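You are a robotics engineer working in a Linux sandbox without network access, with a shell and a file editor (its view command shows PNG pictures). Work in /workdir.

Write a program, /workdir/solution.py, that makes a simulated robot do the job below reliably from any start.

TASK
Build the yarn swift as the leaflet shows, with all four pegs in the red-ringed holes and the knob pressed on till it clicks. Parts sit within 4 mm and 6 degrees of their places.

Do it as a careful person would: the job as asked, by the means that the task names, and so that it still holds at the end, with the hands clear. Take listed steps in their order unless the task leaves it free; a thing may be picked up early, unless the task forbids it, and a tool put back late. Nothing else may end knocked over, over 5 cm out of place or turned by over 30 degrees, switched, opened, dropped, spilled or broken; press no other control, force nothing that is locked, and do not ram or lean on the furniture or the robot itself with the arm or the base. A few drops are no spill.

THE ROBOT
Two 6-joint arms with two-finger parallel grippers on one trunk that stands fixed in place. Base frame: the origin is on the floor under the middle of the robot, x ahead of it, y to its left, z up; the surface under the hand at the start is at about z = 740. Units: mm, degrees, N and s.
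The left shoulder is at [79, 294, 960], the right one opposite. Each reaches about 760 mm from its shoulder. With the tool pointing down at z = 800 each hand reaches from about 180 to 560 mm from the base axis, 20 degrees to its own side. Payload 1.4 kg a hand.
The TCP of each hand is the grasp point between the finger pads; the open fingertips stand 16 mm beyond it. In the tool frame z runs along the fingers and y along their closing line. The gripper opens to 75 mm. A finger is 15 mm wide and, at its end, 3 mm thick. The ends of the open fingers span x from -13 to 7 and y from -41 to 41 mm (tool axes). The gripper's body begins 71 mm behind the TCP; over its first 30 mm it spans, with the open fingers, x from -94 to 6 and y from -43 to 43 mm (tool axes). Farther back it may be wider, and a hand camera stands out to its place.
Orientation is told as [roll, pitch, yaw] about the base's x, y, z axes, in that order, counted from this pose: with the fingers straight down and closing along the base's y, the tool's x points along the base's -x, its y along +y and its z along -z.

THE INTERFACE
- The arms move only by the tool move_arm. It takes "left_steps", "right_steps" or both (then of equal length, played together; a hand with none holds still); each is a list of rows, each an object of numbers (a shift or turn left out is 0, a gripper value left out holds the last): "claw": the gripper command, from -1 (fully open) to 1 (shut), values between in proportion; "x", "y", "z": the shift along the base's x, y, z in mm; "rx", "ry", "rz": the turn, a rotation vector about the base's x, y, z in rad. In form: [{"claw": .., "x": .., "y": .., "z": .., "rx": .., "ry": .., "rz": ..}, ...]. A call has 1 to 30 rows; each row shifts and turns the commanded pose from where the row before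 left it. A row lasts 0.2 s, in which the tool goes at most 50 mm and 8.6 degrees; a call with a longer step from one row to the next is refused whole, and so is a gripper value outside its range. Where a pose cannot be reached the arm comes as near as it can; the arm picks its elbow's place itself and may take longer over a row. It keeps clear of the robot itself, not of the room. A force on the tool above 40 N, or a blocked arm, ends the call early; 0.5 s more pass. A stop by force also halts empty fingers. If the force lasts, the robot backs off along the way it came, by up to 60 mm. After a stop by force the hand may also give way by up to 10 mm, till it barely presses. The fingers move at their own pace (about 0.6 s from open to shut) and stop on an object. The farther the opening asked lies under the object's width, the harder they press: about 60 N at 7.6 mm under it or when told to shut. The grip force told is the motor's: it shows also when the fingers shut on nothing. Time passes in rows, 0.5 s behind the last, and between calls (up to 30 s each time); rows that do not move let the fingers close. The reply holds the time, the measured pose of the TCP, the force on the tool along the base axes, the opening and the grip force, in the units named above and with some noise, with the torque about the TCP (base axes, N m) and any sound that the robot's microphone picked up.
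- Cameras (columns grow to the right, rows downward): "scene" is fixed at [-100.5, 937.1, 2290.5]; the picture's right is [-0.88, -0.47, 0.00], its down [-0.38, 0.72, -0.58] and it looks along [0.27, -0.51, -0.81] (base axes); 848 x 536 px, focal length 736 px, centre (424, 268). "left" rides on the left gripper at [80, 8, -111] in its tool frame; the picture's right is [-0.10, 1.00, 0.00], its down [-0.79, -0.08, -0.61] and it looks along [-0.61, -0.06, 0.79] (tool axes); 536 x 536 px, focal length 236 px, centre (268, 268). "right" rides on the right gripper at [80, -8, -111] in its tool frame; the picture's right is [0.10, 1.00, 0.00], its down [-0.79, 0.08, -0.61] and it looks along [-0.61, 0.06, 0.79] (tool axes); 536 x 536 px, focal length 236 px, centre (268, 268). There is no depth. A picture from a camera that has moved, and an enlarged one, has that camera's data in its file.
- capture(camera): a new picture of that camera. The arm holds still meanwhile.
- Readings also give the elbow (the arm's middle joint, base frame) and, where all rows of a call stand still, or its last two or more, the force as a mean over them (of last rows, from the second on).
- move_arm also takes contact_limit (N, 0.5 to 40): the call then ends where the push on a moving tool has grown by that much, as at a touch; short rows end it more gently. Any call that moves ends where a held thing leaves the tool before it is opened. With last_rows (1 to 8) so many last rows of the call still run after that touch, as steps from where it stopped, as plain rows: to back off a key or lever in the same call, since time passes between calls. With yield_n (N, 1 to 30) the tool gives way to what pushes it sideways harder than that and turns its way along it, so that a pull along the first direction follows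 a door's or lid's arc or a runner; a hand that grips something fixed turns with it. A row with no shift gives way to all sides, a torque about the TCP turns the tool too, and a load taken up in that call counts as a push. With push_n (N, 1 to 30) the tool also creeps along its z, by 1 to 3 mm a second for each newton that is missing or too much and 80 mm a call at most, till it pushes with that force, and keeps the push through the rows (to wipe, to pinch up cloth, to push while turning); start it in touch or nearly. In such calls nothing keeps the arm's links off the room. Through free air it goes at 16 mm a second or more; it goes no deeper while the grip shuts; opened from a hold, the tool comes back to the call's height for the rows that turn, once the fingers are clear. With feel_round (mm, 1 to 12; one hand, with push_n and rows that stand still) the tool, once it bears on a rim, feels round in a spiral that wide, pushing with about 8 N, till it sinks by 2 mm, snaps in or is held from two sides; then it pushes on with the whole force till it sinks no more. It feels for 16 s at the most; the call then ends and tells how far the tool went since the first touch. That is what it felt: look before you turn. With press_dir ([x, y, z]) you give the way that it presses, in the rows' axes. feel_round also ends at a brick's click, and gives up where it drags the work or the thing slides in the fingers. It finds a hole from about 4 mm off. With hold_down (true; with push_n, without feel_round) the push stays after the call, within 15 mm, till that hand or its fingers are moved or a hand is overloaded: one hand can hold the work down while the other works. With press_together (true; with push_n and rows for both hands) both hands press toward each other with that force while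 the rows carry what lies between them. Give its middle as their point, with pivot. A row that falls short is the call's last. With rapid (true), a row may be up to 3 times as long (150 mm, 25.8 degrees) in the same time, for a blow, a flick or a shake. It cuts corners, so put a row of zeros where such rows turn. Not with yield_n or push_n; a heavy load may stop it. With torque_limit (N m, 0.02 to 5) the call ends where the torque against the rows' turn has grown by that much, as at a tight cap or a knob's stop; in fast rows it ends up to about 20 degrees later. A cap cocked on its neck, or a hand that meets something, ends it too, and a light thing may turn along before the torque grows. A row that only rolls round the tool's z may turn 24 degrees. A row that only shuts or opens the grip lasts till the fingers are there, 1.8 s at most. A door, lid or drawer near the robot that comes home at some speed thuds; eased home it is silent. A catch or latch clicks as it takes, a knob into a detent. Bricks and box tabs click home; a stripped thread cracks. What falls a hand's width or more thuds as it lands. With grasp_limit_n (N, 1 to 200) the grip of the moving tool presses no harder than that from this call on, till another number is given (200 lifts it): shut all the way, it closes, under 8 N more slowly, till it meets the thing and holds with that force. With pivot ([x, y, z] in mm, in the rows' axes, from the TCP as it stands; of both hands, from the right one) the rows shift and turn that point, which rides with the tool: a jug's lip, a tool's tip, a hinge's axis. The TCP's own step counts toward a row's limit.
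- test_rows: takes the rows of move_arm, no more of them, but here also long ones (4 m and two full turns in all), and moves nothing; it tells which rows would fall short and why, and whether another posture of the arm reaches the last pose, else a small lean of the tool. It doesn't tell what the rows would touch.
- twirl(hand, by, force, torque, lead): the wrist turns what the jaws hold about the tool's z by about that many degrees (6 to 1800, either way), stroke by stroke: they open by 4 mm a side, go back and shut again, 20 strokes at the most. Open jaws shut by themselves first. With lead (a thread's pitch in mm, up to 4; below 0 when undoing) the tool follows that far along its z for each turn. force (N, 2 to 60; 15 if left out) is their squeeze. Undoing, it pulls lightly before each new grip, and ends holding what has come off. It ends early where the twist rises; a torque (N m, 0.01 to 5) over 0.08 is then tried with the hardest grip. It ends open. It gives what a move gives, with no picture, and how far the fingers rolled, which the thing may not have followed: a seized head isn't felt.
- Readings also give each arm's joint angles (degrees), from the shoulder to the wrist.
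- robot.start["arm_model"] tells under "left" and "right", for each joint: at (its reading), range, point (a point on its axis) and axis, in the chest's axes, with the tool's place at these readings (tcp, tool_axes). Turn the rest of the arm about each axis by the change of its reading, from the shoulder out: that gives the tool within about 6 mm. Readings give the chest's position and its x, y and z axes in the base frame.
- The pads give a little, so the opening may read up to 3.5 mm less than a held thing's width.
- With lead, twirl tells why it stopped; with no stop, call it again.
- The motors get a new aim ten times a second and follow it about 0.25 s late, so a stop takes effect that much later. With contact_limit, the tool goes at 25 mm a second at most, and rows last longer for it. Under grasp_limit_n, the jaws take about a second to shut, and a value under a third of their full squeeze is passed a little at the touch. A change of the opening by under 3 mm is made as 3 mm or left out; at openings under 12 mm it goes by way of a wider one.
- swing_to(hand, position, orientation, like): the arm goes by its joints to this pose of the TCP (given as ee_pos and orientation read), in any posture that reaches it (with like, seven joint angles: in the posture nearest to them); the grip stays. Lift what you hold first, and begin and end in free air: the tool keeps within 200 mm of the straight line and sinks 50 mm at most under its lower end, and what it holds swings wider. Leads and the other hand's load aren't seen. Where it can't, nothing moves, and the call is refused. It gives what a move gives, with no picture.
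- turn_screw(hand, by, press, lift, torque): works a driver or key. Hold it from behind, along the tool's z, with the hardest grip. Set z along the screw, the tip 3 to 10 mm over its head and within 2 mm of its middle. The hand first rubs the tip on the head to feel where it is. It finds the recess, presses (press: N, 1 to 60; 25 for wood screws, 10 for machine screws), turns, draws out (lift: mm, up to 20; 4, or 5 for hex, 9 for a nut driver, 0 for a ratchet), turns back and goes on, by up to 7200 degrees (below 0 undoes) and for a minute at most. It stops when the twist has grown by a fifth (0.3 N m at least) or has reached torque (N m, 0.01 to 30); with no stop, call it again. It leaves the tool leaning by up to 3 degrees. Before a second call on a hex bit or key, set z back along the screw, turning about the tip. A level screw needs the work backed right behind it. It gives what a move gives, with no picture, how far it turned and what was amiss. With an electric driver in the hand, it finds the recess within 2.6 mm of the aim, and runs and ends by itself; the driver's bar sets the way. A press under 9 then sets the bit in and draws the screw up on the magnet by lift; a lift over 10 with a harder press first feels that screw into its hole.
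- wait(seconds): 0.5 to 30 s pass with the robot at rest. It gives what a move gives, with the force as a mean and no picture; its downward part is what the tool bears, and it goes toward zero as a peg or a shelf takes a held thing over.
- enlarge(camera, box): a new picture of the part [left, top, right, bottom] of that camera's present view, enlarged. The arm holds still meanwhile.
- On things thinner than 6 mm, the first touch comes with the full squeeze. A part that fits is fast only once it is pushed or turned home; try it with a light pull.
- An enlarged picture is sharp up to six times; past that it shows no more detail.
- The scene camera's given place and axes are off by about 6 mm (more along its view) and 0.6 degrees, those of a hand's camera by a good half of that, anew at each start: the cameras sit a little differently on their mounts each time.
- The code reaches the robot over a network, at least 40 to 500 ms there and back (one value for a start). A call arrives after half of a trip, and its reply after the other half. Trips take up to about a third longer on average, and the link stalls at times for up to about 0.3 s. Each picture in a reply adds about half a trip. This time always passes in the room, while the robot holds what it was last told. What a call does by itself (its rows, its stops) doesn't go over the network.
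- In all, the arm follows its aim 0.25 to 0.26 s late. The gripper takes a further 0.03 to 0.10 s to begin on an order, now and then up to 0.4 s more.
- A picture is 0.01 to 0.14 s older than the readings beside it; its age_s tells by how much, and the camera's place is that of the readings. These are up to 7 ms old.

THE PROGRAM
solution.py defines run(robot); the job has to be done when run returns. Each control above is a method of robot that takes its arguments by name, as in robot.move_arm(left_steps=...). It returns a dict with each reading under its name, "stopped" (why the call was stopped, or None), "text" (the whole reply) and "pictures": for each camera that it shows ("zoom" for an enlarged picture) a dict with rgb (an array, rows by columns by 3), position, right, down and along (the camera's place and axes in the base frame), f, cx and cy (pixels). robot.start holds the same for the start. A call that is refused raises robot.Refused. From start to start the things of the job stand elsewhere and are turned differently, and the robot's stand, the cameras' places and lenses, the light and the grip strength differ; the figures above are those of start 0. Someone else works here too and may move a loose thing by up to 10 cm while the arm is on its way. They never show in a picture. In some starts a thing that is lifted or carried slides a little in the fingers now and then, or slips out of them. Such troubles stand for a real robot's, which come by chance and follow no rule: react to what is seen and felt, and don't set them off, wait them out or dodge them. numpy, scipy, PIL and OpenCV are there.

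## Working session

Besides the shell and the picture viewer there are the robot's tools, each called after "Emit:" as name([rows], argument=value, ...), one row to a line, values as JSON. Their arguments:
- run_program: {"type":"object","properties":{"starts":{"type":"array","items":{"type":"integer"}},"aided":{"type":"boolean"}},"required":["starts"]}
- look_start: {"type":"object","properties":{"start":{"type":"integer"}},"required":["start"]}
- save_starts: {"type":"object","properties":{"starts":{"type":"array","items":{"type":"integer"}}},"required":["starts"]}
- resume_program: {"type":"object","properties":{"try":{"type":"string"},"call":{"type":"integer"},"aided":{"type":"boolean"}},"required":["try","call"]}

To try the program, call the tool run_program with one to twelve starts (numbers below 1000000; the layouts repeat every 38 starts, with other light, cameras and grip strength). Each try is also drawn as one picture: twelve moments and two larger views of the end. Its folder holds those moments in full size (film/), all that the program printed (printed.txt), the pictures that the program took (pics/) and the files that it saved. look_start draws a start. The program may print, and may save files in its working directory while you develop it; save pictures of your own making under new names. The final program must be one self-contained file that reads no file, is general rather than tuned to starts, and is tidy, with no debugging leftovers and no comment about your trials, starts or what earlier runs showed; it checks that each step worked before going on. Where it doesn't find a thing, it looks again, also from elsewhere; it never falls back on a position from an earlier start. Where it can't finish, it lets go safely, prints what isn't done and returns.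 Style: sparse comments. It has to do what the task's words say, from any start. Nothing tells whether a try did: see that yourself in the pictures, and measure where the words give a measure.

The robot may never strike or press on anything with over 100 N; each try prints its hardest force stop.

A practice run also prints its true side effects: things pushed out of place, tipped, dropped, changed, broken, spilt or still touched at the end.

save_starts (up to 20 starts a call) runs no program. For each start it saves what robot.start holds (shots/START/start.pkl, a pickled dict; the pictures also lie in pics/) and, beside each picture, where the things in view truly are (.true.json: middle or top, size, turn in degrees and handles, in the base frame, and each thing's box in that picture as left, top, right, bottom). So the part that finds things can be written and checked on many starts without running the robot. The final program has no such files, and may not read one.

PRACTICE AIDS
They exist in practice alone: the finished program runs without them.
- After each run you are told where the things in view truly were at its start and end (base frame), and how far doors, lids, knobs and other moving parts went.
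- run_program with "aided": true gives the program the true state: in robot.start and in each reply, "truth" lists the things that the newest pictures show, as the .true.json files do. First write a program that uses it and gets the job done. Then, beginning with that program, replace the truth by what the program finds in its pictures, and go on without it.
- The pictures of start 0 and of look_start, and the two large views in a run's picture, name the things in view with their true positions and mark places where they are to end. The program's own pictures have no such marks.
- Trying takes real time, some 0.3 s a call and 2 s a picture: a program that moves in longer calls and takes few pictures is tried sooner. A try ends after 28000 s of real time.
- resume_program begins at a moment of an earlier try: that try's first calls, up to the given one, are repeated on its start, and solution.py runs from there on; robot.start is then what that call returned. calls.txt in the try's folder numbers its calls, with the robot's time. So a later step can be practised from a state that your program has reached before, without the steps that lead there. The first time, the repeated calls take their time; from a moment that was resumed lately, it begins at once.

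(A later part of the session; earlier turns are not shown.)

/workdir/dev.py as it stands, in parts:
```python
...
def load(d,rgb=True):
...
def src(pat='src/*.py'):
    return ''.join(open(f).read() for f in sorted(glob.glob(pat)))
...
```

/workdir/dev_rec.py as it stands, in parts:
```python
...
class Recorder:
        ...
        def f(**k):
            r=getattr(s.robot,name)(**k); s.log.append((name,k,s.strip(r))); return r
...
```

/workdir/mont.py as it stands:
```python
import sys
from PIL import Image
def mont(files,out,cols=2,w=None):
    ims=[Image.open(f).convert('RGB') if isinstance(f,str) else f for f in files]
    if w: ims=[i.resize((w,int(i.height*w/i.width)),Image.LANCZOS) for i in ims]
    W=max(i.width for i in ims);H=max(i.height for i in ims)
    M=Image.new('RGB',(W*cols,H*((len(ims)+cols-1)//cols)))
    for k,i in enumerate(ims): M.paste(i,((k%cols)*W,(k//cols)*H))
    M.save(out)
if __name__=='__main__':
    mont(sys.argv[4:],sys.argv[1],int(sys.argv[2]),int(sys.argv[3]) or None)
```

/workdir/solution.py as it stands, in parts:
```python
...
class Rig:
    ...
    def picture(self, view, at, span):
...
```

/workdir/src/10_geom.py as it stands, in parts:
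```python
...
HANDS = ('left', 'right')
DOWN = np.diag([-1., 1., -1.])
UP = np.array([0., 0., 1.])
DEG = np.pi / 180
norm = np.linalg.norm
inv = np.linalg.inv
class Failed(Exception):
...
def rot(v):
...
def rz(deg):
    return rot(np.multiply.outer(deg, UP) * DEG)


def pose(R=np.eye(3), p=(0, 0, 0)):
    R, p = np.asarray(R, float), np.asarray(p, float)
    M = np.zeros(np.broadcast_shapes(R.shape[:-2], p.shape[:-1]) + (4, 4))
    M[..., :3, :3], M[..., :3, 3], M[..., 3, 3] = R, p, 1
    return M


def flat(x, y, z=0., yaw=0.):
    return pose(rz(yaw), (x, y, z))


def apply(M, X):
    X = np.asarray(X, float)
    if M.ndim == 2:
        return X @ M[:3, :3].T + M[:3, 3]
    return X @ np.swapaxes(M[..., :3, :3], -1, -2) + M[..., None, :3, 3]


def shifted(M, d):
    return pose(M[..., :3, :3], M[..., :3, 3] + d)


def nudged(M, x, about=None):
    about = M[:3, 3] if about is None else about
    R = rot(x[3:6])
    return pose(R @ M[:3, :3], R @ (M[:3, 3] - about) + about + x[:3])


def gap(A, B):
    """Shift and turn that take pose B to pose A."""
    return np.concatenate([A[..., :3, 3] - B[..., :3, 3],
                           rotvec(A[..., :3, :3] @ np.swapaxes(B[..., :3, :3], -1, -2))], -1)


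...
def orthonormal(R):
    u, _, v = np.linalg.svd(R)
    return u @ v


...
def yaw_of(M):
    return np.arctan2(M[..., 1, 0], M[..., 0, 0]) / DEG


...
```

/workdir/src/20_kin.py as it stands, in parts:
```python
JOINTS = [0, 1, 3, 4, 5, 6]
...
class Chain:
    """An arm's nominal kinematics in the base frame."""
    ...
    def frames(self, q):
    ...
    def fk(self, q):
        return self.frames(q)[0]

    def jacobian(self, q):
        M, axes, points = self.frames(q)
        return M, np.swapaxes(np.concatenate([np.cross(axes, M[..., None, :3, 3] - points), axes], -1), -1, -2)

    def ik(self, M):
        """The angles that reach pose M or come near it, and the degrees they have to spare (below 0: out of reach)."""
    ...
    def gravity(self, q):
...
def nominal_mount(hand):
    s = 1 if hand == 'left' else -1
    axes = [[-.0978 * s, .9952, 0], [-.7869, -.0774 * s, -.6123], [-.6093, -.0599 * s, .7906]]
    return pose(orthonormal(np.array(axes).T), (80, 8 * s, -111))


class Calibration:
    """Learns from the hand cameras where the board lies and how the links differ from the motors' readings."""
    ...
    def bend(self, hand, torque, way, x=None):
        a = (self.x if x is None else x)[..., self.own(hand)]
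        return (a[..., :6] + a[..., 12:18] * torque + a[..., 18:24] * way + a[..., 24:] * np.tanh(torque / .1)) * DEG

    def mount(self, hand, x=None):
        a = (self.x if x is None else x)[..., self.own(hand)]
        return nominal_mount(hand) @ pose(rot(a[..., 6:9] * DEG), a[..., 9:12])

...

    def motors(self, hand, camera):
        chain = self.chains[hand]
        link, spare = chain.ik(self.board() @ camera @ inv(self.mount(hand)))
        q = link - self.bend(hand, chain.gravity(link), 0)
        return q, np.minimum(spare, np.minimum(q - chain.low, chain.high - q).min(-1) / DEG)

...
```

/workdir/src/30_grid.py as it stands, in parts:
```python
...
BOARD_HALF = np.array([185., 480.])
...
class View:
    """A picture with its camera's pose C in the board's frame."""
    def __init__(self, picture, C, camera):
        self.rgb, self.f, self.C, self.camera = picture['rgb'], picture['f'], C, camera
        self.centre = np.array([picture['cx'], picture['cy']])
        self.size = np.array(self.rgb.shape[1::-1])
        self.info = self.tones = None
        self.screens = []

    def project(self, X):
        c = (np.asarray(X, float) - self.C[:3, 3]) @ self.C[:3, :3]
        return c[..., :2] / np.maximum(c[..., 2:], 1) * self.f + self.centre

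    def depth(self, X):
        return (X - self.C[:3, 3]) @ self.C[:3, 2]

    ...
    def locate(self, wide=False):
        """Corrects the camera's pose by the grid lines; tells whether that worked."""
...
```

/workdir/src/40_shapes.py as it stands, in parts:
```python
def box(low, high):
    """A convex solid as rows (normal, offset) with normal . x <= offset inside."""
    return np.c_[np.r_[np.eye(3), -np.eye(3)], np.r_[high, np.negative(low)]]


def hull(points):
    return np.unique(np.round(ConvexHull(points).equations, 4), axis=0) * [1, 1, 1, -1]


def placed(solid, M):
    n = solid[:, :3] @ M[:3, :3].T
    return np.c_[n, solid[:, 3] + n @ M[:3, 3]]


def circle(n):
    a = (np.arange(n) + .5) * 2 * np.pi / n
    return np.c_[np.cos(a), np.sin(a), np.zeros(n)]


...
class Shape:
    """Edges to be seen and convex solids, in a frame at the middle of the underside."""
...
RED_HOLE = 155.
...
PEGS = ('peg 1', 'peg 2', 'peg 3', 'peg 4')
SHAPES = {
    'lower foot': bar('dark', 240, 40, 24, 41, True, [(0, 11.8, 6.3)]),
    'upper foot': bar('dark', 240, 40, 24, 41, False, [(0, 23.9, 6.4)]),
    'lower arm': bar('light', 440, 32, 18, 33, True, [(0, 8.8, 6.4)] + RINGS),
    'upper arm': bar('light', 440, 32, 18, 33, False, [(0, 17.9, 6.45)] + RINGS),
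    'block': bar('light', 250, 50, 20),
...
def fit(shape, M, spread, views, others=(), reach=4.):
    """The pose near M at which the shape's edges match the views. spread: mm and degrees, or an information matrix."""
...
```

```bash
cd /workdir && cat > src/50_arm.py <<'E'


STICK = np.array([.35, 1.25, .85, .4, .6, .55]) * DEG
PLAY = .12 * DEG
FINGER = np.array([[4.9, .2, 15.7], [-6.1, -.2, 13.6], [6.1, 2.5, 15.2], [6.2, 7.5, -12.5], [6.3, 20, -42.6],
                   [-30.4, .7, -13.7]])
FINGER_EDGES = [(0, 1), (0, 2), (2, 3), (3, 4), (1, 5)]
FINGER_HULLS = [[(5, 0, 16), (-5.5, 0, 16), (5, 2.6, 16), (-5.5, 2.6, 16), (6, 8, -12), (-29, 8, -12), (6, 0, -12),
                 (-29, 0, -12)],
                [(6, 8, -12), (-29, 8, -12), (6, 0, -12), (-29, 0, -12), (6, 1, -66), (6, 27, -58), (6, 27, -71),
                 (-94, 1, -66), (-94, 27, -66), (-55, 1, -36)]]


def on_both_fingers(points, opening):
    return np.array([np.multiply(points, [1, s, 1]) + [0, s * opening / 2, 0] for s in (1, -1)])


def picture_pose(picture):
    return pose(orthonormal(np.array([picture[k] for k in ('right', 'down', 'along')]).T), picture['position'])


def tool_pose(p, yaw=0., lean=0.):
    """Fingers down at p, turned by yaw and leaning ahead by lean."""
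    return pose(rz(yaw) @ rot(np.multiply.outer(lean, [0, -DEG, 0])) @ DOWN, p)


def blend(A, B, s):
    d = gap(B, A) * np.asarray(s, float)[:, None]
    return pose(rot(d[:, 3:]) @ A[:3, :3], A[:3, 3] + d[:, :3])


class Arm:
    def __init__(self, rig, hand):
        self.rig, self.hand, self.cal, self.chain = rig, hand, rig.cal, rig.cal.chains[hand]
        self.eye = nominal_mount(hand)
        self.q, self.way = self.chain.zero, np.zeros(6)
        self.fix, self.fixed_at = np.zeros(6), self.q
        self.read(rig.robot.start)
        self.aim = self.q.copy()
        self.edges = np.array([-STICK, STICK])
        self.holds = self.grip = None

    def read(self, reply):
        h = self.hand
        R = Rotation.from_euler('xyz', reply[h + '_orientation'], degrees=True).as_matrix() @ DOWN
        told = np.array(reply[h + '_joint angles'])[JOINTS] * DEG
        M, J = self.chain.jacobian(told)
        w = np.r_[[1 / .1] * 3, [1 / (.05 * DEG)] * 3] ** 2
        e = gap(pose(R, reply[h + '_ee_pos']), M)
        q = told + np.linalg.solve(J.T @ (J * w[:, None]) + np.eye(6) / (.04 * DEG) ** 2, J.T @ (w * e))
        self.way = np.clip(self.way + (q - self.q) / PLAY, -1, 1)
        self.q, self.opening = q, reply[h + '_opening']

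    def correction(self, q):
        return self.fix * np.exp(-(np.abs(q - self.fixed_at).max(-1, keepdims=True) / (20 * DEG)) ** 2)

    def camera(self, q=None):
        q = self.q if q is None else q
        return self.cal.camera(self.hand, q + self.correction(q), self.way)

    def tool(self, q=None):
        return self.camera(q) @ inv(self.eye)

    def joints(self, M):
        """Motor angles that put the tool at M, and the degrees they have to spare."""
        q, spare = self.cal.motors(self.hand, M @ self.eye, self.way)
        return q - self.correction(q), spare
E
python - <<'E'
s=open('/workdir/src/20_kin.py').read()
s=s.replace("def motors(self, hand, camera):","def motors(self, hand, camera, way):").replace("self.bend(hand, chain.gravity(link), 0)","self.bend(hand, chain.gravity(link), way)")
open('/workdir/src/20_kin.py','w').write(s)
E
cat >> src/50_arm.py <<'E'


class Rig:
    def __init__(self, robot, board):
        self.robot = robot
        self.lens = {c: {k: p[k] for k in ('f', 'cx', 'cy')} for c, p in robot.start['pictures'].items()}
        self.cal = Calibration({h: Chain(robot.start, h) for h in HANDS}, board)
        self.arms = {h: Arm(self, h) for h in HANDS}
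E
cat > src/60_plan.py <<'E'


STEPS = ('lower foot', 'upper foot', 'spindle', 'riser', 'ring', 'lower arm', 'upper arm') + PEGS + ('knob',)
FEET, ARMS = STEPS[:2], STEPS[5:7]
SEATS = {'lower foot': (0, 0), 'upper foot': (0, 90), 'spindle': (5, 0), 'riser': (24, 0), 'ring': (54, 0),
         'lower arm': (62, 45), 'upper arm': (62, 135), 'knob': (82, 0)}
PEG_SEAT = 5.
FINGER_BALLS = np.array([(2, 1, 13, 3), (-4, 1, 12, 3), (2, 2, 5, 4), (-9, 2, 5, 4), (1, 3, -7, 5), (-11, 3, -7, 5),
                         (-22, 3, -8, 5), (-1, 6, -24, 8), (-17, 6, -24, 8), (-34, 6, -26, 8), (-5, 9, -43, 11),
                         (-28, 8, -43, 11), (-50, 6, -45, 10), (-6, 12, -62, 13), (-34, 12, -62, 13),
                         (-60, 10, -64, 13), (-83, 8, -68, 13)], float)
HAND_BALLS = np.array([(x, y, -88, 21) for x in (-8, -44, -78) for y in (-30, 0, 30)] +
                      [(-44, 0, -130, 36), (-44, 0, -175, 40), (-44, 0, -225, 62), (88, 0, -121, 24), (40, 0, -125, 12)], float)


def hand_balls(opening):
    fingers = on_both_fingers(FINGER_BALLS[:, :3], opening).reshape(-1, 3)
    return np.r_[np.c_[fingers, np.tile(FINGER_BALLS[:, 3], 2)], HAND_BALLS]


def part_balls(name, M=np.eye(4)):
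    length, width, height = SHAPES[name].size
    if not SHAPES[name].round:
        r = height / 2
        balls = [(x, y, r, r) for x in np.linspace(r - length / 2 - 2, length / 2 - r + 2, int(length / 16))
                 for y in (r - width / 2, width / 2 - r)]
    elif height > width:
        balls = [(0, 0, z, width / 2) for z in np.linspace(width / 2, height - width / 2, 8)]
    else:
        r = min(height / 2, 8)
        balls = [(*(e[:2] * (width / 2 - r)), z, r) for e in circle(8) for z in {r, height - r}]
    balls = np.array(balls)
    return np.c_[apply(M, balls[:, :3]), balls[:, 3]]


def prism(M, low, high, radius=0.):
    """An obstacle: a box, grown sideways by radius."""
    return M @ flat(*np.add(low, high) / 2), np.subtract(high, low) / 2, radius


def part_prism(name, M):
    length, width, height = SHAPES[name].size
    if SHAPES[name].round:
        return prism(M, (0, 0, 0), (0, 0, height), width / 2)
    return prism(M, (-length / 2, -width / 2, 0), (length / 2, width / 2, height))


def clearance(poses, balls, prisms):
    X = apply(poses, balls[:, :3]).astype('f4')
    best = np.full(X.shape[:-2], 60.)
    reach = norm(balls[:, :3], axis=1).max() + balls[:, 3].max() + 60
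    for M, half, radius in prisms:
        origin = np.maximum(np.abs((poses[..., :3, 3] - M[:3, 3]) @ M[:3, :3]) - half, 0)
        near = norm(origin, axis=-1) < reach + radius
        if near.any():
            d = np.abs((X[near] - M[:3, 3].astype('f4')) @ M[:3, :3].astype('f4')) - half.astype('f4')
            out = np.maximum(d, 0)
            side = np.hypot(out[..., 0], out[..., 1]) - radius
            distance = np.hypot(np.maximum(side, 0), out[..., 2]) + np.minimum(np.maximum(side, d[..., 2]), 0)
            best[near] = np.minimum(best[near], (distance - balls[:, 3]).min(-1))
    return best


def spins(name):
    return pose(rz(np.arange(0, 360, 15 if SHAPES[name].round else 180)))


def grip_width(name):
    return 14. if name in PEGS else SHAPES[name].size[1]


def grips(name):
    """Tool poses in the part's frame, and what each costs."""
    found = []
    for lean in (0, 12, 24, 36, -12):
        T = tool_pose((0, 0, 0), 0, lean)
        if name in PEGS + ('spindle',):
            found.append((shifted(T, UP * 65 - apply(T, (-2, 0, 5))), 0, lean))
            continue
        tip = {'ring': 1.5, 'riser': 2.5}.get(name, 3.5)
        T = shifted(T, -apply(T, (-1, 0, 10)))
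        T = shifted(T, UP * (tip - apply(T, FINGER[:2])[:, 2].min()))
        for x in (0,) if SHAPES[name].round else (34, 48, 65, 85, -48, -65, -85):
            found.append((shifted(T, (x, 0, 0)), max(abs(x) - 34, 0) / 40 + 1.5 * (x < 0), lean))
    return np.array([f[0] for f in found]), np.array([f[1] + (f[2] / 25) ** 2 + (f[2] < 0) * .5 for f in found])


class Plan:
    def __init__(self, cost, arm, pick, grip):
        self.cost, self.arm, self.pick, self.grip = cost, arm, pick, grip


class Planner:
    """Knows where things are and chooses grips, places and routes among them."""

    def __init__(self, rig):
        self.rig, self.things, self.done, self.middle = rig, {}, [], np.zeros(3)

    def fixed(self):
        base, board = inv(self.rig.cal.board()), flat(*self.middle)
        leaflet = board @ pose(rot([0, 29 * DEG, 0]), (205, 0, -6))
        shoulders = [prism(base @ flat(*arm.chain.point[0, :2]), (0, 0, 850), (0, 0, 1020), 60) for arm in self.rig.arms.values()]
        return [prism(base, (-100, -420, 795), (160, 420, 855)), prism(leaflet, (0, -330, 0), (200, 330, 310))] + shoulders

    def prisms(self, things, *without):
        return self.fixed() + [part_prism(n, M) for n, M in things.items() if n not in without]

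    def pose_costs(self, arm, name, grip, M, things, placing):
        """What it costs to hold the part at M by each grip, for each of its like turns."""
        poses = M @ spins(name)[:, None] @ grip
        opening = grip_width(name) + (10 if placing else 14)
        q, spare = arm.joints(poses)
        spare = np.minimum(spare, arm.joints(shifted(poses, UP * (45 if placing else 25)))[1] + 2)
        lowest = apply(poses, on_both_fingers(FINGER[:2], opening).reshape(-1, 3))[..., 2].min(-1)
        ok = (spare > 3) & (lowest > min(M[2, 3], 0) + .5)
        cost = np.full(ok.shape, np.inf)
        if ok.any():
            T, prisms = poses[ok], self.prisms(things, name)
            room = np.min([clearance(shifted(T, UP * h), hand_balls(opening), prisms) + h / 15 for h in (0, 15, 40, 80)], 0)
            sight = apply(T, [(-80., 0, 100)])[:, 0, :2] - self.middle[:2]
            cost[ok] = np.where(room > 2, (np.maximum(12 - room, 0) / 5) ** 2 + (np.maximum(14 - spare[ok], 0) / 7) ** 2 +
                                (q[ok][:, 5] / 1.6) ** 2 / 2 + np.maximum(np.abs(sight) - BOARD_HALF + 50, 0).sum(1) / 80, np.inf)
        return poses, cost

    def plan(self, name, target=None, things=None, arms=None):
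        """The best way to take the part so that it can be put at target, or None."""
        things = self.things if things is None else things
        grip, own = grips(name)
        above = np.array([shifted(things[name], UP * h) for h in (25, 50, 75)])
        if clearance(above, part_balls(name), self.prisms(things, name, 'block')).min() < 3:
            return None
        best = None
        for arm in arms or self.rig.arms.values():
            poses, pick = self.pose_costs(arm, name, grip, things[name], things, False)
            cost = own + pick.min(0)
            if target is not None and np.isfinite(cost).any():
                cost += self.pose_costs(arm, name, grip, target, things, True)[1].min(0)
            k = cost.argmin()
            if cost[k] < (best.cost if best else np.inf):
                best = Plan(cost[k], arm, poses[pick[:, k].argmin(), k], grip[k])
        return best

    def layout(self, site):
        """Every part's pose in the finished swift; the pegs go from the far holes to the near ones."""
        seats = {name: site @ flat(0, 0, z, turn) for name, (z, turn) in SEATS.items()}
        holes = [seats[arm] @ flat(s * RED_HOLE, 0, PEG_SEAT) for arm in ARMS for s in (1, -1)]
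        holes.sort(key=lambda M: -norm(M[:2, 3] - self.things['block'][:2, 3] + [400, 0]))
        return dict(seats, **dict(zip(PEGS, holes)))

    def in_the_way(self, site, things, thorough=True):
        """The loose parts that lie where the swift goes, or that it would shut in."""
        seats, found = self.layout(site), []
        for name in (n for n in STEPS if n not in self.done and n != 'lower foot'):
            earlier = {n: seats[n] for n in STEPS[:STEPS.index(name)]}
            feet = [part_prism(n, seats[n]) for n in FEET if n in earlier]
            if clearance(things[name][None], part_balls(name), feet)[0] < 9:
                found.append(name)
            elif thorough and name not in PEGS + ('spindle',) and not self.plan(name, None, dict(things, **earlier)):
                found.append(name)
        return found

    def site_cost(self, site):
        seats, things = self.layout(site), dict(self.things)
        moved = self.in_the_way(site, things)
        cost = 4. * len(moved)
        for name in moved:
            del things[name]
        for name in STEPS:
            if name in things and not (name == 'lower foot' and site is things[name]):
                plan = self.plan(name, seats[name], things)
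                cost += plan.cost + 3 * (name == 'lower foot') if plan else 25
            things[name] = seats[name]
        return cost

    def choose_site(self):
        """A place for the lower foot that both hands reach and that few parts have to make way for."""
        base, here = inv(self.rig.cal.board()), self.things['lower foot']
        sites = [here] + [flat(*apply(base, (x, y, 746))[:2], 0, turn) for x in range(370, 461, 15)
                          for y in range(-120, 101, 20) for turn in range(0, 180, 15)]
        sites, poses = np.array(sites, object), np.array(sites)
        where = (self.rig.cal.board() @ poses)[:, :2, 3]
        left, right = [norm(where - arm.chain.point[0, :2], axis=1) for arm in self.rig.arms.values()]
        cost = np.maximum(left - 460, 0) / 12 + np.maximum(right - 430, 0) / 12 + np.maximum(400 - where[:, 0], 0) / 15
        cost += np.maximum(np.abs(poses[:, 0, 3] - self.middle[0]) - 70, 0) / 8 + 2. * (np.arange(len(poses)) > 0)
        feet = np.r_[part_balls(FEET[0]), part_balls(FEET[1], flat(0, 0, 0, 90))]
        arms = np.concatenate([part_balls(n, flat(0, 0, *SEATS[n])) for n in ARMS])
        for name, M in self.things.items():
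            if name in STEPS[1:2] + STEPS[3:7] + ('knob', 'block'):
                room = clearance(poses, part_balls(FEET[0]) if name == FEET[1] else feet, [part_prism(name, M)])
                cost += (room < 10) * (100 if name == 'block' else 4) + np.clip(25 - room, 0, 15) / 15
        room = clearance(poses, arms, self.fixed() + [part_prism(n, self.things[n]) for n in PEGS])
        cost += np.maximum(45 - room, 0) / 10 + 100 * (room < 12)
        tried = []
        for k in np.argsort(cost):
            if all(norm(gap(poses[k], poses[j]) * [1, 1, 0, 0, 0, 100]) > 35 for j, _ in tried):
                tried.append((k, self.site_cost(here if k == 0 else poses[k]) + cost[k] / 2))
            if len(tried) == 10:
                break
        k = min(tried, key=lambda t: t[1])[0]
        self.debug = [(round(cost[k], 1), round(c, 1)) for k, c in tried]
        return here if k == 0 else poses[k]
E
sed -i 's/        sites, poses = np.array(sites, object), np.array(sites)/        poses = np.array(sites)/' src/60_plan.py
cat > t20.py <<'E'
from dev import *
exec(src('src/[1-6]*.py'))
L=pickle.load(open('layouts.pkl','rb'))
class R: pass
def setup(k):
    r=R();r.start=pickle.load(open(f'shots/{k}/start.pkl','rb'));B,things=L[k];rig=Rig(r,B);P=Planner(rig);P.things=dict(things);return P,B
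if __name__=='__main__':
  for k in map(int,sys.argv[1:]) if sys.argv[1:] else range(26):
    P,B=setup(k);t=time.time();site=P.choose_site();S=B@site
    seats=P.layout(site);th=dict(P.things);mv=P.in_the_way(site,th);out=[]
    for n in mv: del th[n]
    for n in STEPS:
        if n in th:
            p=P.plan(n,seats[n],th);out.append('%s%.1f/%d'%(p.arm.hand[0],p.cost,round(np.arcsin(p.grip[0,2])/DEG)) if p else 'NONE')
        else: out.append('-')
        th[n]=seats[n]
    print(k,'%.0fs'%(time.time()-t),S[:2,3].astype(int),int(yaw_of(S)),'stay'*(site is P.things['lower foot']),mv,' '.join(out),flush=True)
E
python t20.py
```

```text
0 5s [400 -40] 150  [] l1.7/24 l1.2/0 r0.3/0 l3.7/12 l4.0/12 l0.9/12 r0.6/0 r2.2/36 r0.9/24 r0.0/0 r0.3/0 l1.8/12
1 5s [385 -20] 89  [] r2.6/36 l1.2/12 r0.3/0 l3.7/12 l5.6/12 l0.5/12 r0.7/12 r2.2/36 r0.3/12 r0.3/12 r0.0/0 l1.9/12
2 5s [400 -40] 89  ['knob'] r0.5/0 l1.4/12 r0.3/0 l3.9/12 l4.3/12 l1.1/24 r0.7/12 r2.8/36 r0.8/12 r0.3/12 r0.0/0 -
3 3s [415 -40] 14  ['upper arm'] r2.3/36 l2.4/0 r0.3/0 l5.4/24 l3.9/12 l0.9/0 - r2.1/36 r1.1/24 r0.1/0 r0.0/0 l3.1/24
4 4s [430 -40] 104  [] l2.9/24 l1.9/24 r0.3/0 l4.9/24 l5.1/24 l1.3/24 r1.2/12 r2.7/36 r1.7/24 r0.2/0 r0.0/0 l2.3/24
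5 4s [ 385 -100] 0  ['upper arm'] r0.3/0 l1.9/24 r0.3/0 l4.6/24 l4.6/24 r1.0/24 - r1.0/24 r0.3/12 r0.1/0 r0.0/0 l2.3/24
6 4s [400 100] 104  ['knob'] l0.7/12 l1.8/0 r0.9/24 l4.7/24 l4.0/12 l0.2/0 r2.3/24 l1.0/24 l2.2/36 r0.9/24 r0.0/0 -
7 5s [400 -80] 59  ['upper arm'] r0.2/0 l1.7/24 r0.3/0 l4.6/24 l4.4/24 l1.3/24 - r2.2/36 r0.2/12 r0.0/0 r0.3/12 l4.0/-12
8 3s [400  80] 89  ['ring'] l0.4/0 l1.5/12 r0.9/24 l4.3/12 - l0.2/0 r1.7/24 l1.1/24 r1.0/24 r1.6/24 r0.0/0 l1.9/12
9 3s [400 -20] 104  ['upper foot', 'upper arm'] l0.6/12 - r0.3/0 l3.8/12 l4.0/12 l0.6/12 - r4.4/36 r0.9/24 r0.2/0 r0.0/0 l1.8/12
10 4s [400 -40] 89  [] r0.2/0 l1.4/12 r0.3/0 l4.2/12 l5.0/24 l1.2/24 r0.7/12 r2.8/36 r0.8/12 r0.3/12 r0.0/0 l2.0/12
11 3s [370 -60] 89  ['knob'] l0.4/12 l1.2/12 r0.3/0 l3.9/12 l4.2/12 l1.2/24 r0.5/0 r2.2/36 r0.4/12 r0.1/0 r0.0/0 -
12 4s [415   0] 104  [] l1.7/24 l1.2/12 r0.4/12 l3.8/12 l4.1/12 l1.0/12 r0.6/12 l2.5/36 r2.2/24 r0.3/12 r0.0/0 l2.0/12
13 5s [385 -20] 0  ['ring', 'upper arm'] r0.7/0 l1.1/12 r0.3/0 l4.1/12 - l0.6/0 - l2.1/36 r0.3/12 r0.3/12 r0.0/0 l3.0/0
14 3s [400 -40] 150  ['upper arm', 'knob'] r4.7/36 l1.3/0 r0.3/0 l3.7/12 l5.9/24 l0.9/12 - r2.2/36 r0.9/24 r0.0/0 r0.3/0 -
15 3s [385 -80] 104  [] r0.9/0 l1.3/0 r0.3/0 l4.2/12 l3.9/12 l1.1/24 r0.6/0 r1.3/24 r1.3/12 r0.1/0 r0.0/0 r2.5/0
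16 3s [370 -20] 165  ['upper foot', 'upper arm'] l0.7/12 - r0.3/0 l3.7/12 l3.9/12 l0.6/0 - l2.1/36 r0.3/12 r0.2/0 r0.5/0 l3.7/36
17 3s [400 -40] 104  ['lower arm'] r0.6/12 l1.0/12 r0.3/0 l3.7/12 l6.5/36 - r0.7/12 r2.1/36 r1.0/24 r0.3/12 r0.3/12 l3.0/24
18 3s [400 -40] 150  ['upper arm'] l0.6/12 l1.4/0 r0.3/0 l4.0/12 l5.6/24 l0.9/12 - r2.2/36 r0.9/24 r0.0/0 r0.3/0 l1.8/12
19 3s [370  40] 89  ['upper arm'] l1.6/24 l2.6/24 r0.4/0 l3.7/12 l5.1/24 l0.7/0 - l2.1/36 r0.2/12 r0.9/24 r0.0/0 l2.3/12
20 3s [405  24] 103 stay ['upper arm'] l0.1/0 l0.8/0 r0.4/12 l4.0/12 l3.9/12 l0.8/12 - l2.1/36 r1.8/24 r0.3/12 r0.0/0 l2.9/24
21 4s [400 -40] 150  ['upper arm'] l0.5/12 l1.3/0 r0.3/0 l4.6/12 l3.9/12 l0.9/12 - r2.2/36 r0.9/24 r0.0/0 r0.3/0 l1.8/12
22 3s [415 -40] 0  ['upper arm'] r1.6/24 l6.5/36 r0.3/0 l4.9/24 l3.9/12 l1.0/0 - r2.4/36 r0.9/24 r0.3/12 r0.0/0 l1.9/12
23 4s [385 -40] 14  ['lower arm'] r0.2/0 l1.5/12 r0.3/0 l3.7/12 l4.2/12 - r0.5/0 r2.2/36 r1.4/-12 r0.0/0 r0.0/0 l1.9/12
24 4s [420 -37] 170 stay [] r0.5/0 l1.9/24 r0.3/0 l4.1/12 l4.0/12 l0.6/0 r1.5/0 r5.0/36 r0.2/12 r0.7/12 r0.0/0 l2.3/12
25 4s [423 -63] -88 stay ['ring'] r0.3/0 l2.8/24 r0.3/0 l4.3/12 - r0.9/12 r0.7/12 r3.3/36 r1.7/24 r0.3/12 r0.0/0 l2.6/24
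```

```bash
cd /workdir && python - <<'E'
s=open('src/50_arm.py').read()
s=s[:s.index("\n\nclass Rig:")]
s+='''
    def lever(self, point):
        """How the joints shift a point that rides with the tool, and how they turn it."""
        board = self.cal.board()
        _, axes, points = self.chain.frames(self.q + self.cal.bend(self.hand, 0, 0))
        axes, points = axes @ board[:3, :3], apply(inv(board), points)
        return np.r_[np.cross(axes, point - points).T, axes.T]

    def send(self, aims, claw=None, **options):
        poses, rows = self.chain.fk(np.array([self.aim, *aims])), []
        for d in gap(poses[1:], poses[:-1]):
            n = int(max(norm(d[:3]) / 48, norm(d[3:]) / .145)) + 1
            rows += [dict(zip(('x', 'y', 'z', 'rx', 'ry', 'rz'), (d / n).tolist()))] * n
        if claw is not None:
            rows = [dict(row, claw=float(np.clip(1 - claw / 37.5, -1, 1))) for row in rows]
        self.aim = np.array(aims[-1])
        for i in range(0, len(rows), 30):
            reply = self.rig.call('move_arm', **{self.hand + '_steps': rows[i:i + 30]}, **options)
            if reply['stopped'] or 'out of reach' in reply['text']:
                self.aim = self.q + self.edges.mean(0)
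                raise Failed(f'the {self.hand} arm stopped short: {reply["stopped"] or "out of reach"}')
        return reply

    def lead(self, way):
        """How far the command has to run ahead of joints that move this way."""
        return self.edges.mean(0) + way * np.diff(self.edges, axis=0)[0] / 2

    def learn(self, way, before):
        """Learns the friction from where the joints that were to slide came to rest."""
        sign, miss = np.round(way), self.aim - self.q - self.lead(way)
        slid = (self.q - before) * sign > .1 * DEG
        miss = np.where(slid, miss, sign * .2 * DEG) * (sign != 0)
        self.edges += miss * np.where(sign == [[-1], [1]], .55, .35)
        half = np.clip(np.diff(self.edges, axis=0)[0] / 2, .5 * STICK, 1.5 * STICK)
        self.edges = self.edges.mean(0) + np.array([-half, half])

    def follow(self, qs, speed, claw=None, free=True):
        """Runs along a path of joint angles, easing in and out."""
        qs = np.vstack([self.q, qs])
        poses = self.chain.fk(qs)
        d = gap(poses[1:], poses[:-1])
        run = np.r_[0, np.cumsum(np.maximum(norm(d[:, :3], axis=1), 300 * norm(d[:, 3:], axis=1)) + 1e-6)]
        t = np.linspace(0, 1, int(1.35 * run[-1] / (speed / 5)) + 3)
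        s = run[-1] * (t - .35 * np.sin(2 * np.pi * t) / (2 * np.pi))
        qs = np.stack([np.interp(s, run, column) for column in qs.T], 1)
        way, aims, before = np.zeros(6), [], self.q
        for k in range(1, len(qs)):
            step = qs[min(k + 1, len(qs) - 1)] - qs[max(k - 2, 0)]
            way = np.clip(way + step / (.25 * DEG), -1, 1)
            aims.append(qs[k] + self.lead(way))
        self.send(aims + aims[-1:], claw)
        if free:
            self.learn(np.where(np.abs(qs[-1] - qs[-min(4, len(qs))]) > .7 * DEG, way, 0), qs[-min(4, len(qs))])

    def line(self, start, goal):
        n = int(norm(gap(goal, start) * [1, 1, 1, 300, 300, 300]) / 12) + 2
        return self.joints(blend(start, goal, np.linspace(0, 1, n)))[0]

    def move(self, goal, speed=90, claw=None, free=True):
        self.follow(self.line(self.tool(), goal)[1:], speed, claw, free)

    def slide(self, change, moving, run_up=.45, free=True):
        """Turns the chosen joints by change; small turns stick, so they are made with a run-up."""
        way, rest = np.sign(change) * moving, self.q + self.lead(0)
        back = np.where(np.abs(change) < .35 * DEG, run_up * DEG, 0) * np.abs(way)
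        first = self.q - way * back + self.lead(np.where(back > 0, -way, .7 * way))
        last = np.where(moving, self.q + change + self.lead(way), rest)
        before = self.q - way * back
        self.send([first] * (1 + back.any()) + [(first + last) / 2, last, last])
        if free:
            self.learn(way, before)

    def relax(self):
        self.send([self.q + self.lead(0)])

    def settle(self, M, within=1.5, tries=3):
        """Brings all joints near their angles for M."""
        for _ in range(tries):
            change = self.joints(M)[0] - self.q
            moving = np.abs(change) * np.maximum(norm(self.lever(M[:3, 3])[:3], axis=0), 170) > within
            if not moving.any():
                break
            self.slide(change, moving)

    def claw(self, opening):
        return self.send([self.aim], opening)

    def screens(self, camera):
        T = camera @ inv(self.eye)
        solids = [hull(P) for points in FINGER_HULLS for P in on_both_fingers(points, self.opening)]
        return [placed(solid, T) for solid in solids + [box((-96, -48, -250), (12, 48, -68))]]

    def look(self, at=None, span=None):
        """A picture, enlarged to span mm round the point at, and placed by the board's grid."""
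        view = self.rig.picture(self.hand, self.camera(), at, span)
        placed_view, first = view, len(self.cal.views[self.hand]) < 3
        if not view.locate(first) and at is not None:
            placed_view = self.rig.picture(self.hand, self.camera())
            placed_view.locate(first)
        if placed_view.info is not None:
            view.C, view.info = placed_view.C, placed_view.info
            self.cal.learn(self.hand, self.q, self.way, view.C, view.info)
            link = self.chain.ik(self.cal.board() @ view.C @ inv(self.cal.mount(self.hand)))[0]
            self.fix = link - self.q - self.cal.bend(self.hand, self.chain.gravity(self.q), self.way)
            self.fixed_at = self.q
        view.screens = self.screens(view.C)
        return view

    def find_fingers(self, views):
        """Measures where the camera sits on the hand, from pictures that show the fingers."""
        fingers = Shape('grey', on_both_fingers(FINGER, self.opening)[:, FINGER_EDGES].reshape(-1, 2, 3))
        own = [View(view.picture, self.cal.mount(self.hand), self.hand) for view in views]
        starts = [flat(0, 0, 0)] + [flat(*d) for d in np.r_[np.eye(3), -np.eye(3)] * 4]
        best = max((fit(fingers, M, [4, 4, 5, .35, .35, .35], own, reach=4) for M in starts), key=lambda f: f.support)
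        self.eye = inv(best.M) @ self.cal.mount(self.hand)
        return best


class Rig:
    def __init__(self, robot, board):
        self.robot = robot
        self.cal = Calibration({h: Chain(robot.start, h) for h in HANDS}, board)
        self.arms = {h: Arm(self, h) for h in HANDS}

    def call(self, name, **arguments):
        reply = getattr(self.robot, name)(**arguments)
        for arm in self.arms.values():
            if arm.hand + '_ee_pos' in reply:
                arm.read(reply)
        return reply

    def picture(self, camera, C, at=None, span=None):
        whole = View(self.robot.start['pictures'][camera], C, camera)
        rows = whole.size[1]
        half = rows if at is None else max(rows / 12, span / 2 * whole.f / max(whole.depth(np.asarray(at)), 1))
        if half > .45 * rows:
            return View(self.call('capture', camera=camera)['pictures'][camera], C, camera)
        half = np.round(half * whole.size / rows)
        mid = np.round(np.clip(whole.project(at), half, whole.size - half))
        frame = [int(b) for b in np.r_[mid - half, mid + half]]
        return View(self.call('enlarge', camera=camera, box=frame)['pictures']['zoom'], C, camera)
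'''
open('src/50_arm.py','w').write(s)
s=open('src/30_grid.py').read()
s=s.replace("        self.rgb, self.f, self.C, self.camera = picture['rgb'], picture['f'], C, camera\n","        self.picture, self.rgb, self.f, self.C, self.camera = picture, picture['rgb'], picture['f'], C, camera\n")
open('src/30_grid.py','w').write(s)
s=open('src/60_plan.py').read()
s=s.replace("        self.debug = [(round(cost[k], 1), round(c, 1)) for k, c in tried]\n","")
s+='''
    def free_spot(self, name, site):
        """A place on the board from which the part can go on the swift when its turn comes."""
        seats, here = self.layout(site), self.things[name]
        later = dict(self.things, **{n: seats[n] for n in STEPS[:STEPS.index(name)]})
        turns = [0] if SHAPES[name].round else yaw_of(here) + np.arange(-90, 90, 15)
        spots = np.array([flat(*(self.middle[:2] + (x, y)), 0, turn) for x in range(-150, 151, 20)
                          for y in range(-440, 441, 20) for turn in turns])
        room = np.minimum(*[clearance(spots, part_balls(name), self.prisms(t, name)) for t in (self.things, later)])
        cost = norm(gap(spots, here) * [1, 1, 0, 0, 0, 150], axis=1) / 100 + np.maximum(40 - room, 0) / 6
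        cost += np.maximum(330 - norm(spots[:, :2, 3] - site[:2, 3], axis=1), 0) / 40
        tried, best = [], (np.inf, None)
        for k in (k for k in np.argsort(cost) if room[k] > 14):
            if all(norm(gap(spots[k], spots[j]) * [1, 1, 0, 0, 0, 150]) > 35 for j in tried):
                tried.append(k)
                onward = self.plan(name, seats[name], dict(later, **{name: spots[k]}))
                there = onward and self.plan(name, spots[k])
                if there and cost[k] + onward.cost + there.cost < best[0]:
                    best = cost[k] + onward.cost + there.cost, spots[k]
            if len(tried) >= (12 if best[1] is not None else 150):
                break
        if best[1] is None:
            raise Failed(f'no free place for the {name}')
        return best[1]

    def route(self, arm, goal, opening=None):
        """Joint paths up, over and down to the tool pose goal that keep clear of everything."""
        balls, start = hand_balls(max(arm.opening, opening or 0)), arm.tool()
        if arm.holds:
            balls = np.r_[balls, part_balls(arm.holds, arm.grip)]
        other = next(a for a in self.rig.arms.values() if a is not arm)
        prisms = self.prisms(self.things, arm.holds) + [prism(other.tool(), (-100, -60, -290), (110, 60, 16)),
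                                                        prism(flat(0, 0), (-900, -900, -50), (900, 900, 0))]
        low = [(apply(T, balls[:, :3])[:, 2] - balls[:, 3]).min() for T in (start, goal)]
        random, best = np.random.default_rng(0), (np.inf, None)
        for detours in (0, 6, 40):
            for level in (0, 35, 55, 85, 115, 145, 175, 205):
                up, down = [arm.line(T, shifted(T, UP * max(level - z, 0))) for T, z in zip((start, goal), low)]
                if min(clearance(arm.tool(qs[1:]), balls, prisms).min() for qs in (up, down)) < 1:
                    continue
                for _ in range(max(detours, 1)):
                    a, b = up[-1], down[-1]
                    via = a + (b - a) * .5
                    if detours:
                        middle = arm.tool(a + (b - a) * random.uniform())
                        via = arm.joints(nudged(middle, random.normal(size=6) * [60, 60, 30, 0, 0, .4]))[0]
                    over = np.concatenate([np.linspace(p, q, int(np.abs(q - p).max() / (2.5 * DEG)) + 2)
                                           for p, q in ((a, via), (via, b))])
                    tools = arm.tool(over)
                    room = clearance(tools, balls, prisms).min()
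                    cost = norm(np.diff(tools[:, :3, 3], axis=0), axis=1).sum() + 12 * (len(up) + len(down)) + level / 4
                    cost += 40 * max(24 - room, 0)
                    if room > 7 and cost < best[0]:
                        best = cost, (up, over, down[::-1]), room
            if best[1] is not None and best[2] > 16:
                break
        if best[1] is None:
            raise Failed(f'no clear way for the {arm.hand} arm')
        return best[1]
'''
open('src/60_plan.py','w').write(s)
E
cat > t21.py <<'E'
from t20 import *
for k in map(int,sys.argv[1:]) if sys.argv[1:] else range(26):
    P,B=setup(k);site=P.choose_site();seats=P.layout(site);out=[];t0=time.time()
    park={h:inv(B)@tool_pose((250,s*500,965),s*35) for h,s in zip(HANDS,(1,-1))}
    def go(a,T,tag):
        r=P.route(a,T);a.q=r[2][-1];zs=a.tool(np.concatenate(r))[:,2,3];return int(zs.max())
    for h,a in P.rig.arms.items(): a.q=a.joints(park[h])[0]
    def carry(n,M):
        p=P.plan(n,M)
        if not p: out.append('NOPLAN '+n);return
        a=p.arm;a.opening=grip_width(n)+14
        try:
            go(a,shifted(p.pick,UP*50),'');a.q=a.joints(shifted(p.pick,UP*25))[0];a.holds,a.grip=n,inv(p.grip);a.opening-=14
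            poses,c=P.pose_costs(a,n,p.grip[None],M,P.things,True);T=poses[c[:,0].argmin(),0]
            top=max(94-M[2,3],0) if n in('riser','ring')+ARMS else 25
            z=go(a,shifted(T,UP*(top+30)),'');out.append(f'{a.hand[0]}{z}')
            a.holds=None;P.things[n]=M;a.q=a.joints(shifted(T,UP*60))[0];a.opening+=14;go(a,park[a.hand],'')
        except Failed as e: out.append(f'{n}:{e}');a.holds=None;P.things[n]=M;a.q=a.joints(park[a.hand])[0]
    for n in P.in_the_way(site,P.things):
        try: M=P.free_spot(n,site);out.append('%s->%s'%(n,np.r_[M[:2,3]-P.things[n][:2,3],yaw_of(M)-yaw_of(P.things[n])].astype(int)));carry(n,M)
        except Failed as e: out.append(str(e))
    for n in STEPS:
        if not(n=='lower foot' and site is P.things[n]): carry(n,seats[n])
        P.done.append(n)
    print(k,'%.0fs'%(time.time()-t0),' '.join(out),flush=True)
E
python t21.py
```

```text
0 2s l74 l76 r211 l142 l141 l143 r169 r189 r190 r192 r276 l156
1 2s r74 l83 r215 l142 l141 l163 r160 r196 r191 r191 r192 l225
2 4s knob->[-12 344 141] l76 r74 l74 r219 l142 l141 l165 r152 r196 r191 r192 r192 l156
3 5s upper arm->[ -20 -202  -14] r143 r74 l74 r206 l142 l141 l152 r180 r191 r190 r192 r192 l224
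4 3s l74 l74 r205 l142 l141 l151 r175 r194 r190 r192 r192 l225
5 3s upper arm->[ 183 -175    0] r176 r75 l104 r215 l142 l141 r143 r143 r198 r191 r192 r192 l156
6 3s knob->[ 84 323 -16] l74 l74 l74 r221 l142 l141 l143 r164 l194 l189 r190 r192 l224
7 4s upper arm->[ -50 -263   45] r164 r74 l75 r215 l142 l141 l153 r166 r189 r191 r192 r271 l155
8 3s ring->[  8 291 172] l141 l74 l74 r219 l142 l141 l143 r183 l190 r190 r191 r192 l229
9 7s no free place for the upper foot no free place for the upper arm l74 NOPLAN upper foot r206 l142 l141 l143 NOPLAN upper arm r189 r190 r192 r192 l229
10 2s r74 l76 r219 l142 l141 l166 r151 r194 r191 r192 r192 l197
11 3s knob->[  -5  197 -168] l74 l74 l76 r216 l142 l141 l165 r182 r190 r191 r192 r192 l228
12 2s l74 l74 r218 l142 l141 l143 r159 l191 r190 r191 r192 l225
13 5s ring->[ 16 251 -84] l141 upper arm->[  -1 -182    0] r143 r74 l74 r215 l142 l141 l248 r183 l191 r191 r191 r192 l217
14 4s upper arm->[  -7 -131  -15] r143 knob->[  96  236 -102] l74 r134 l75 r211 l142 l141 l143 r143 r189 r190 r192 r276 l156
15 2s r75 l80 r216 l142 l141 l166 r178 r194 r191 r192 r192 r156
16 8s no free place for the upper foot upper arm->[ -20 -220   45] r241 l75 NOPLAN upper foot r213 l142 l141 l143 r165 l189 r191 r192 r279 l194
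17 3s lower arm->[  1 216   0] l143 r74 l74 r211 l142 l141 l143 r175 r189 r190 r192 r193 l224
18 3s upper arm->[  -9 -127  -15] r143 l74 l76 r211 l142 l141 l143 r149 r189 r190 r192 r276 l156
19 3s upper arm->[ -45 -123   15] r143 l74 l77 r215 l142 l141 l154 r159 l193 r191 r192 r192 l225
20 3s upper arm->[ -20 -122  -14] r143 l78 r219 l142 l141 l143 r155 l195 r190 r191 r192 l156
21 3s upper arm->[   0 -182  -14] r143 l74 l75 r211 l142 l141 l143 r148 r189 r190 r192 r276 l156
22 3s upper arm->[ -20 -162  -14] r143 r74 l77 r206 l142 l141 l143 r176 r195 r190 r191 r192 l220
23 5s no free place for the lower arm r74 l92 r218 l142 l141 NOPLAN lower arm r180 r191 r192 r192 r192 l156
24 3s l74 r216 l142 l141 l143 r202 r203 r191 r191 r192 l156
25 3s ring->[ -20 -346  -98] r167 l117 r217 l141 r172 r144 r166 r197 r190 r191 r192 l195
```

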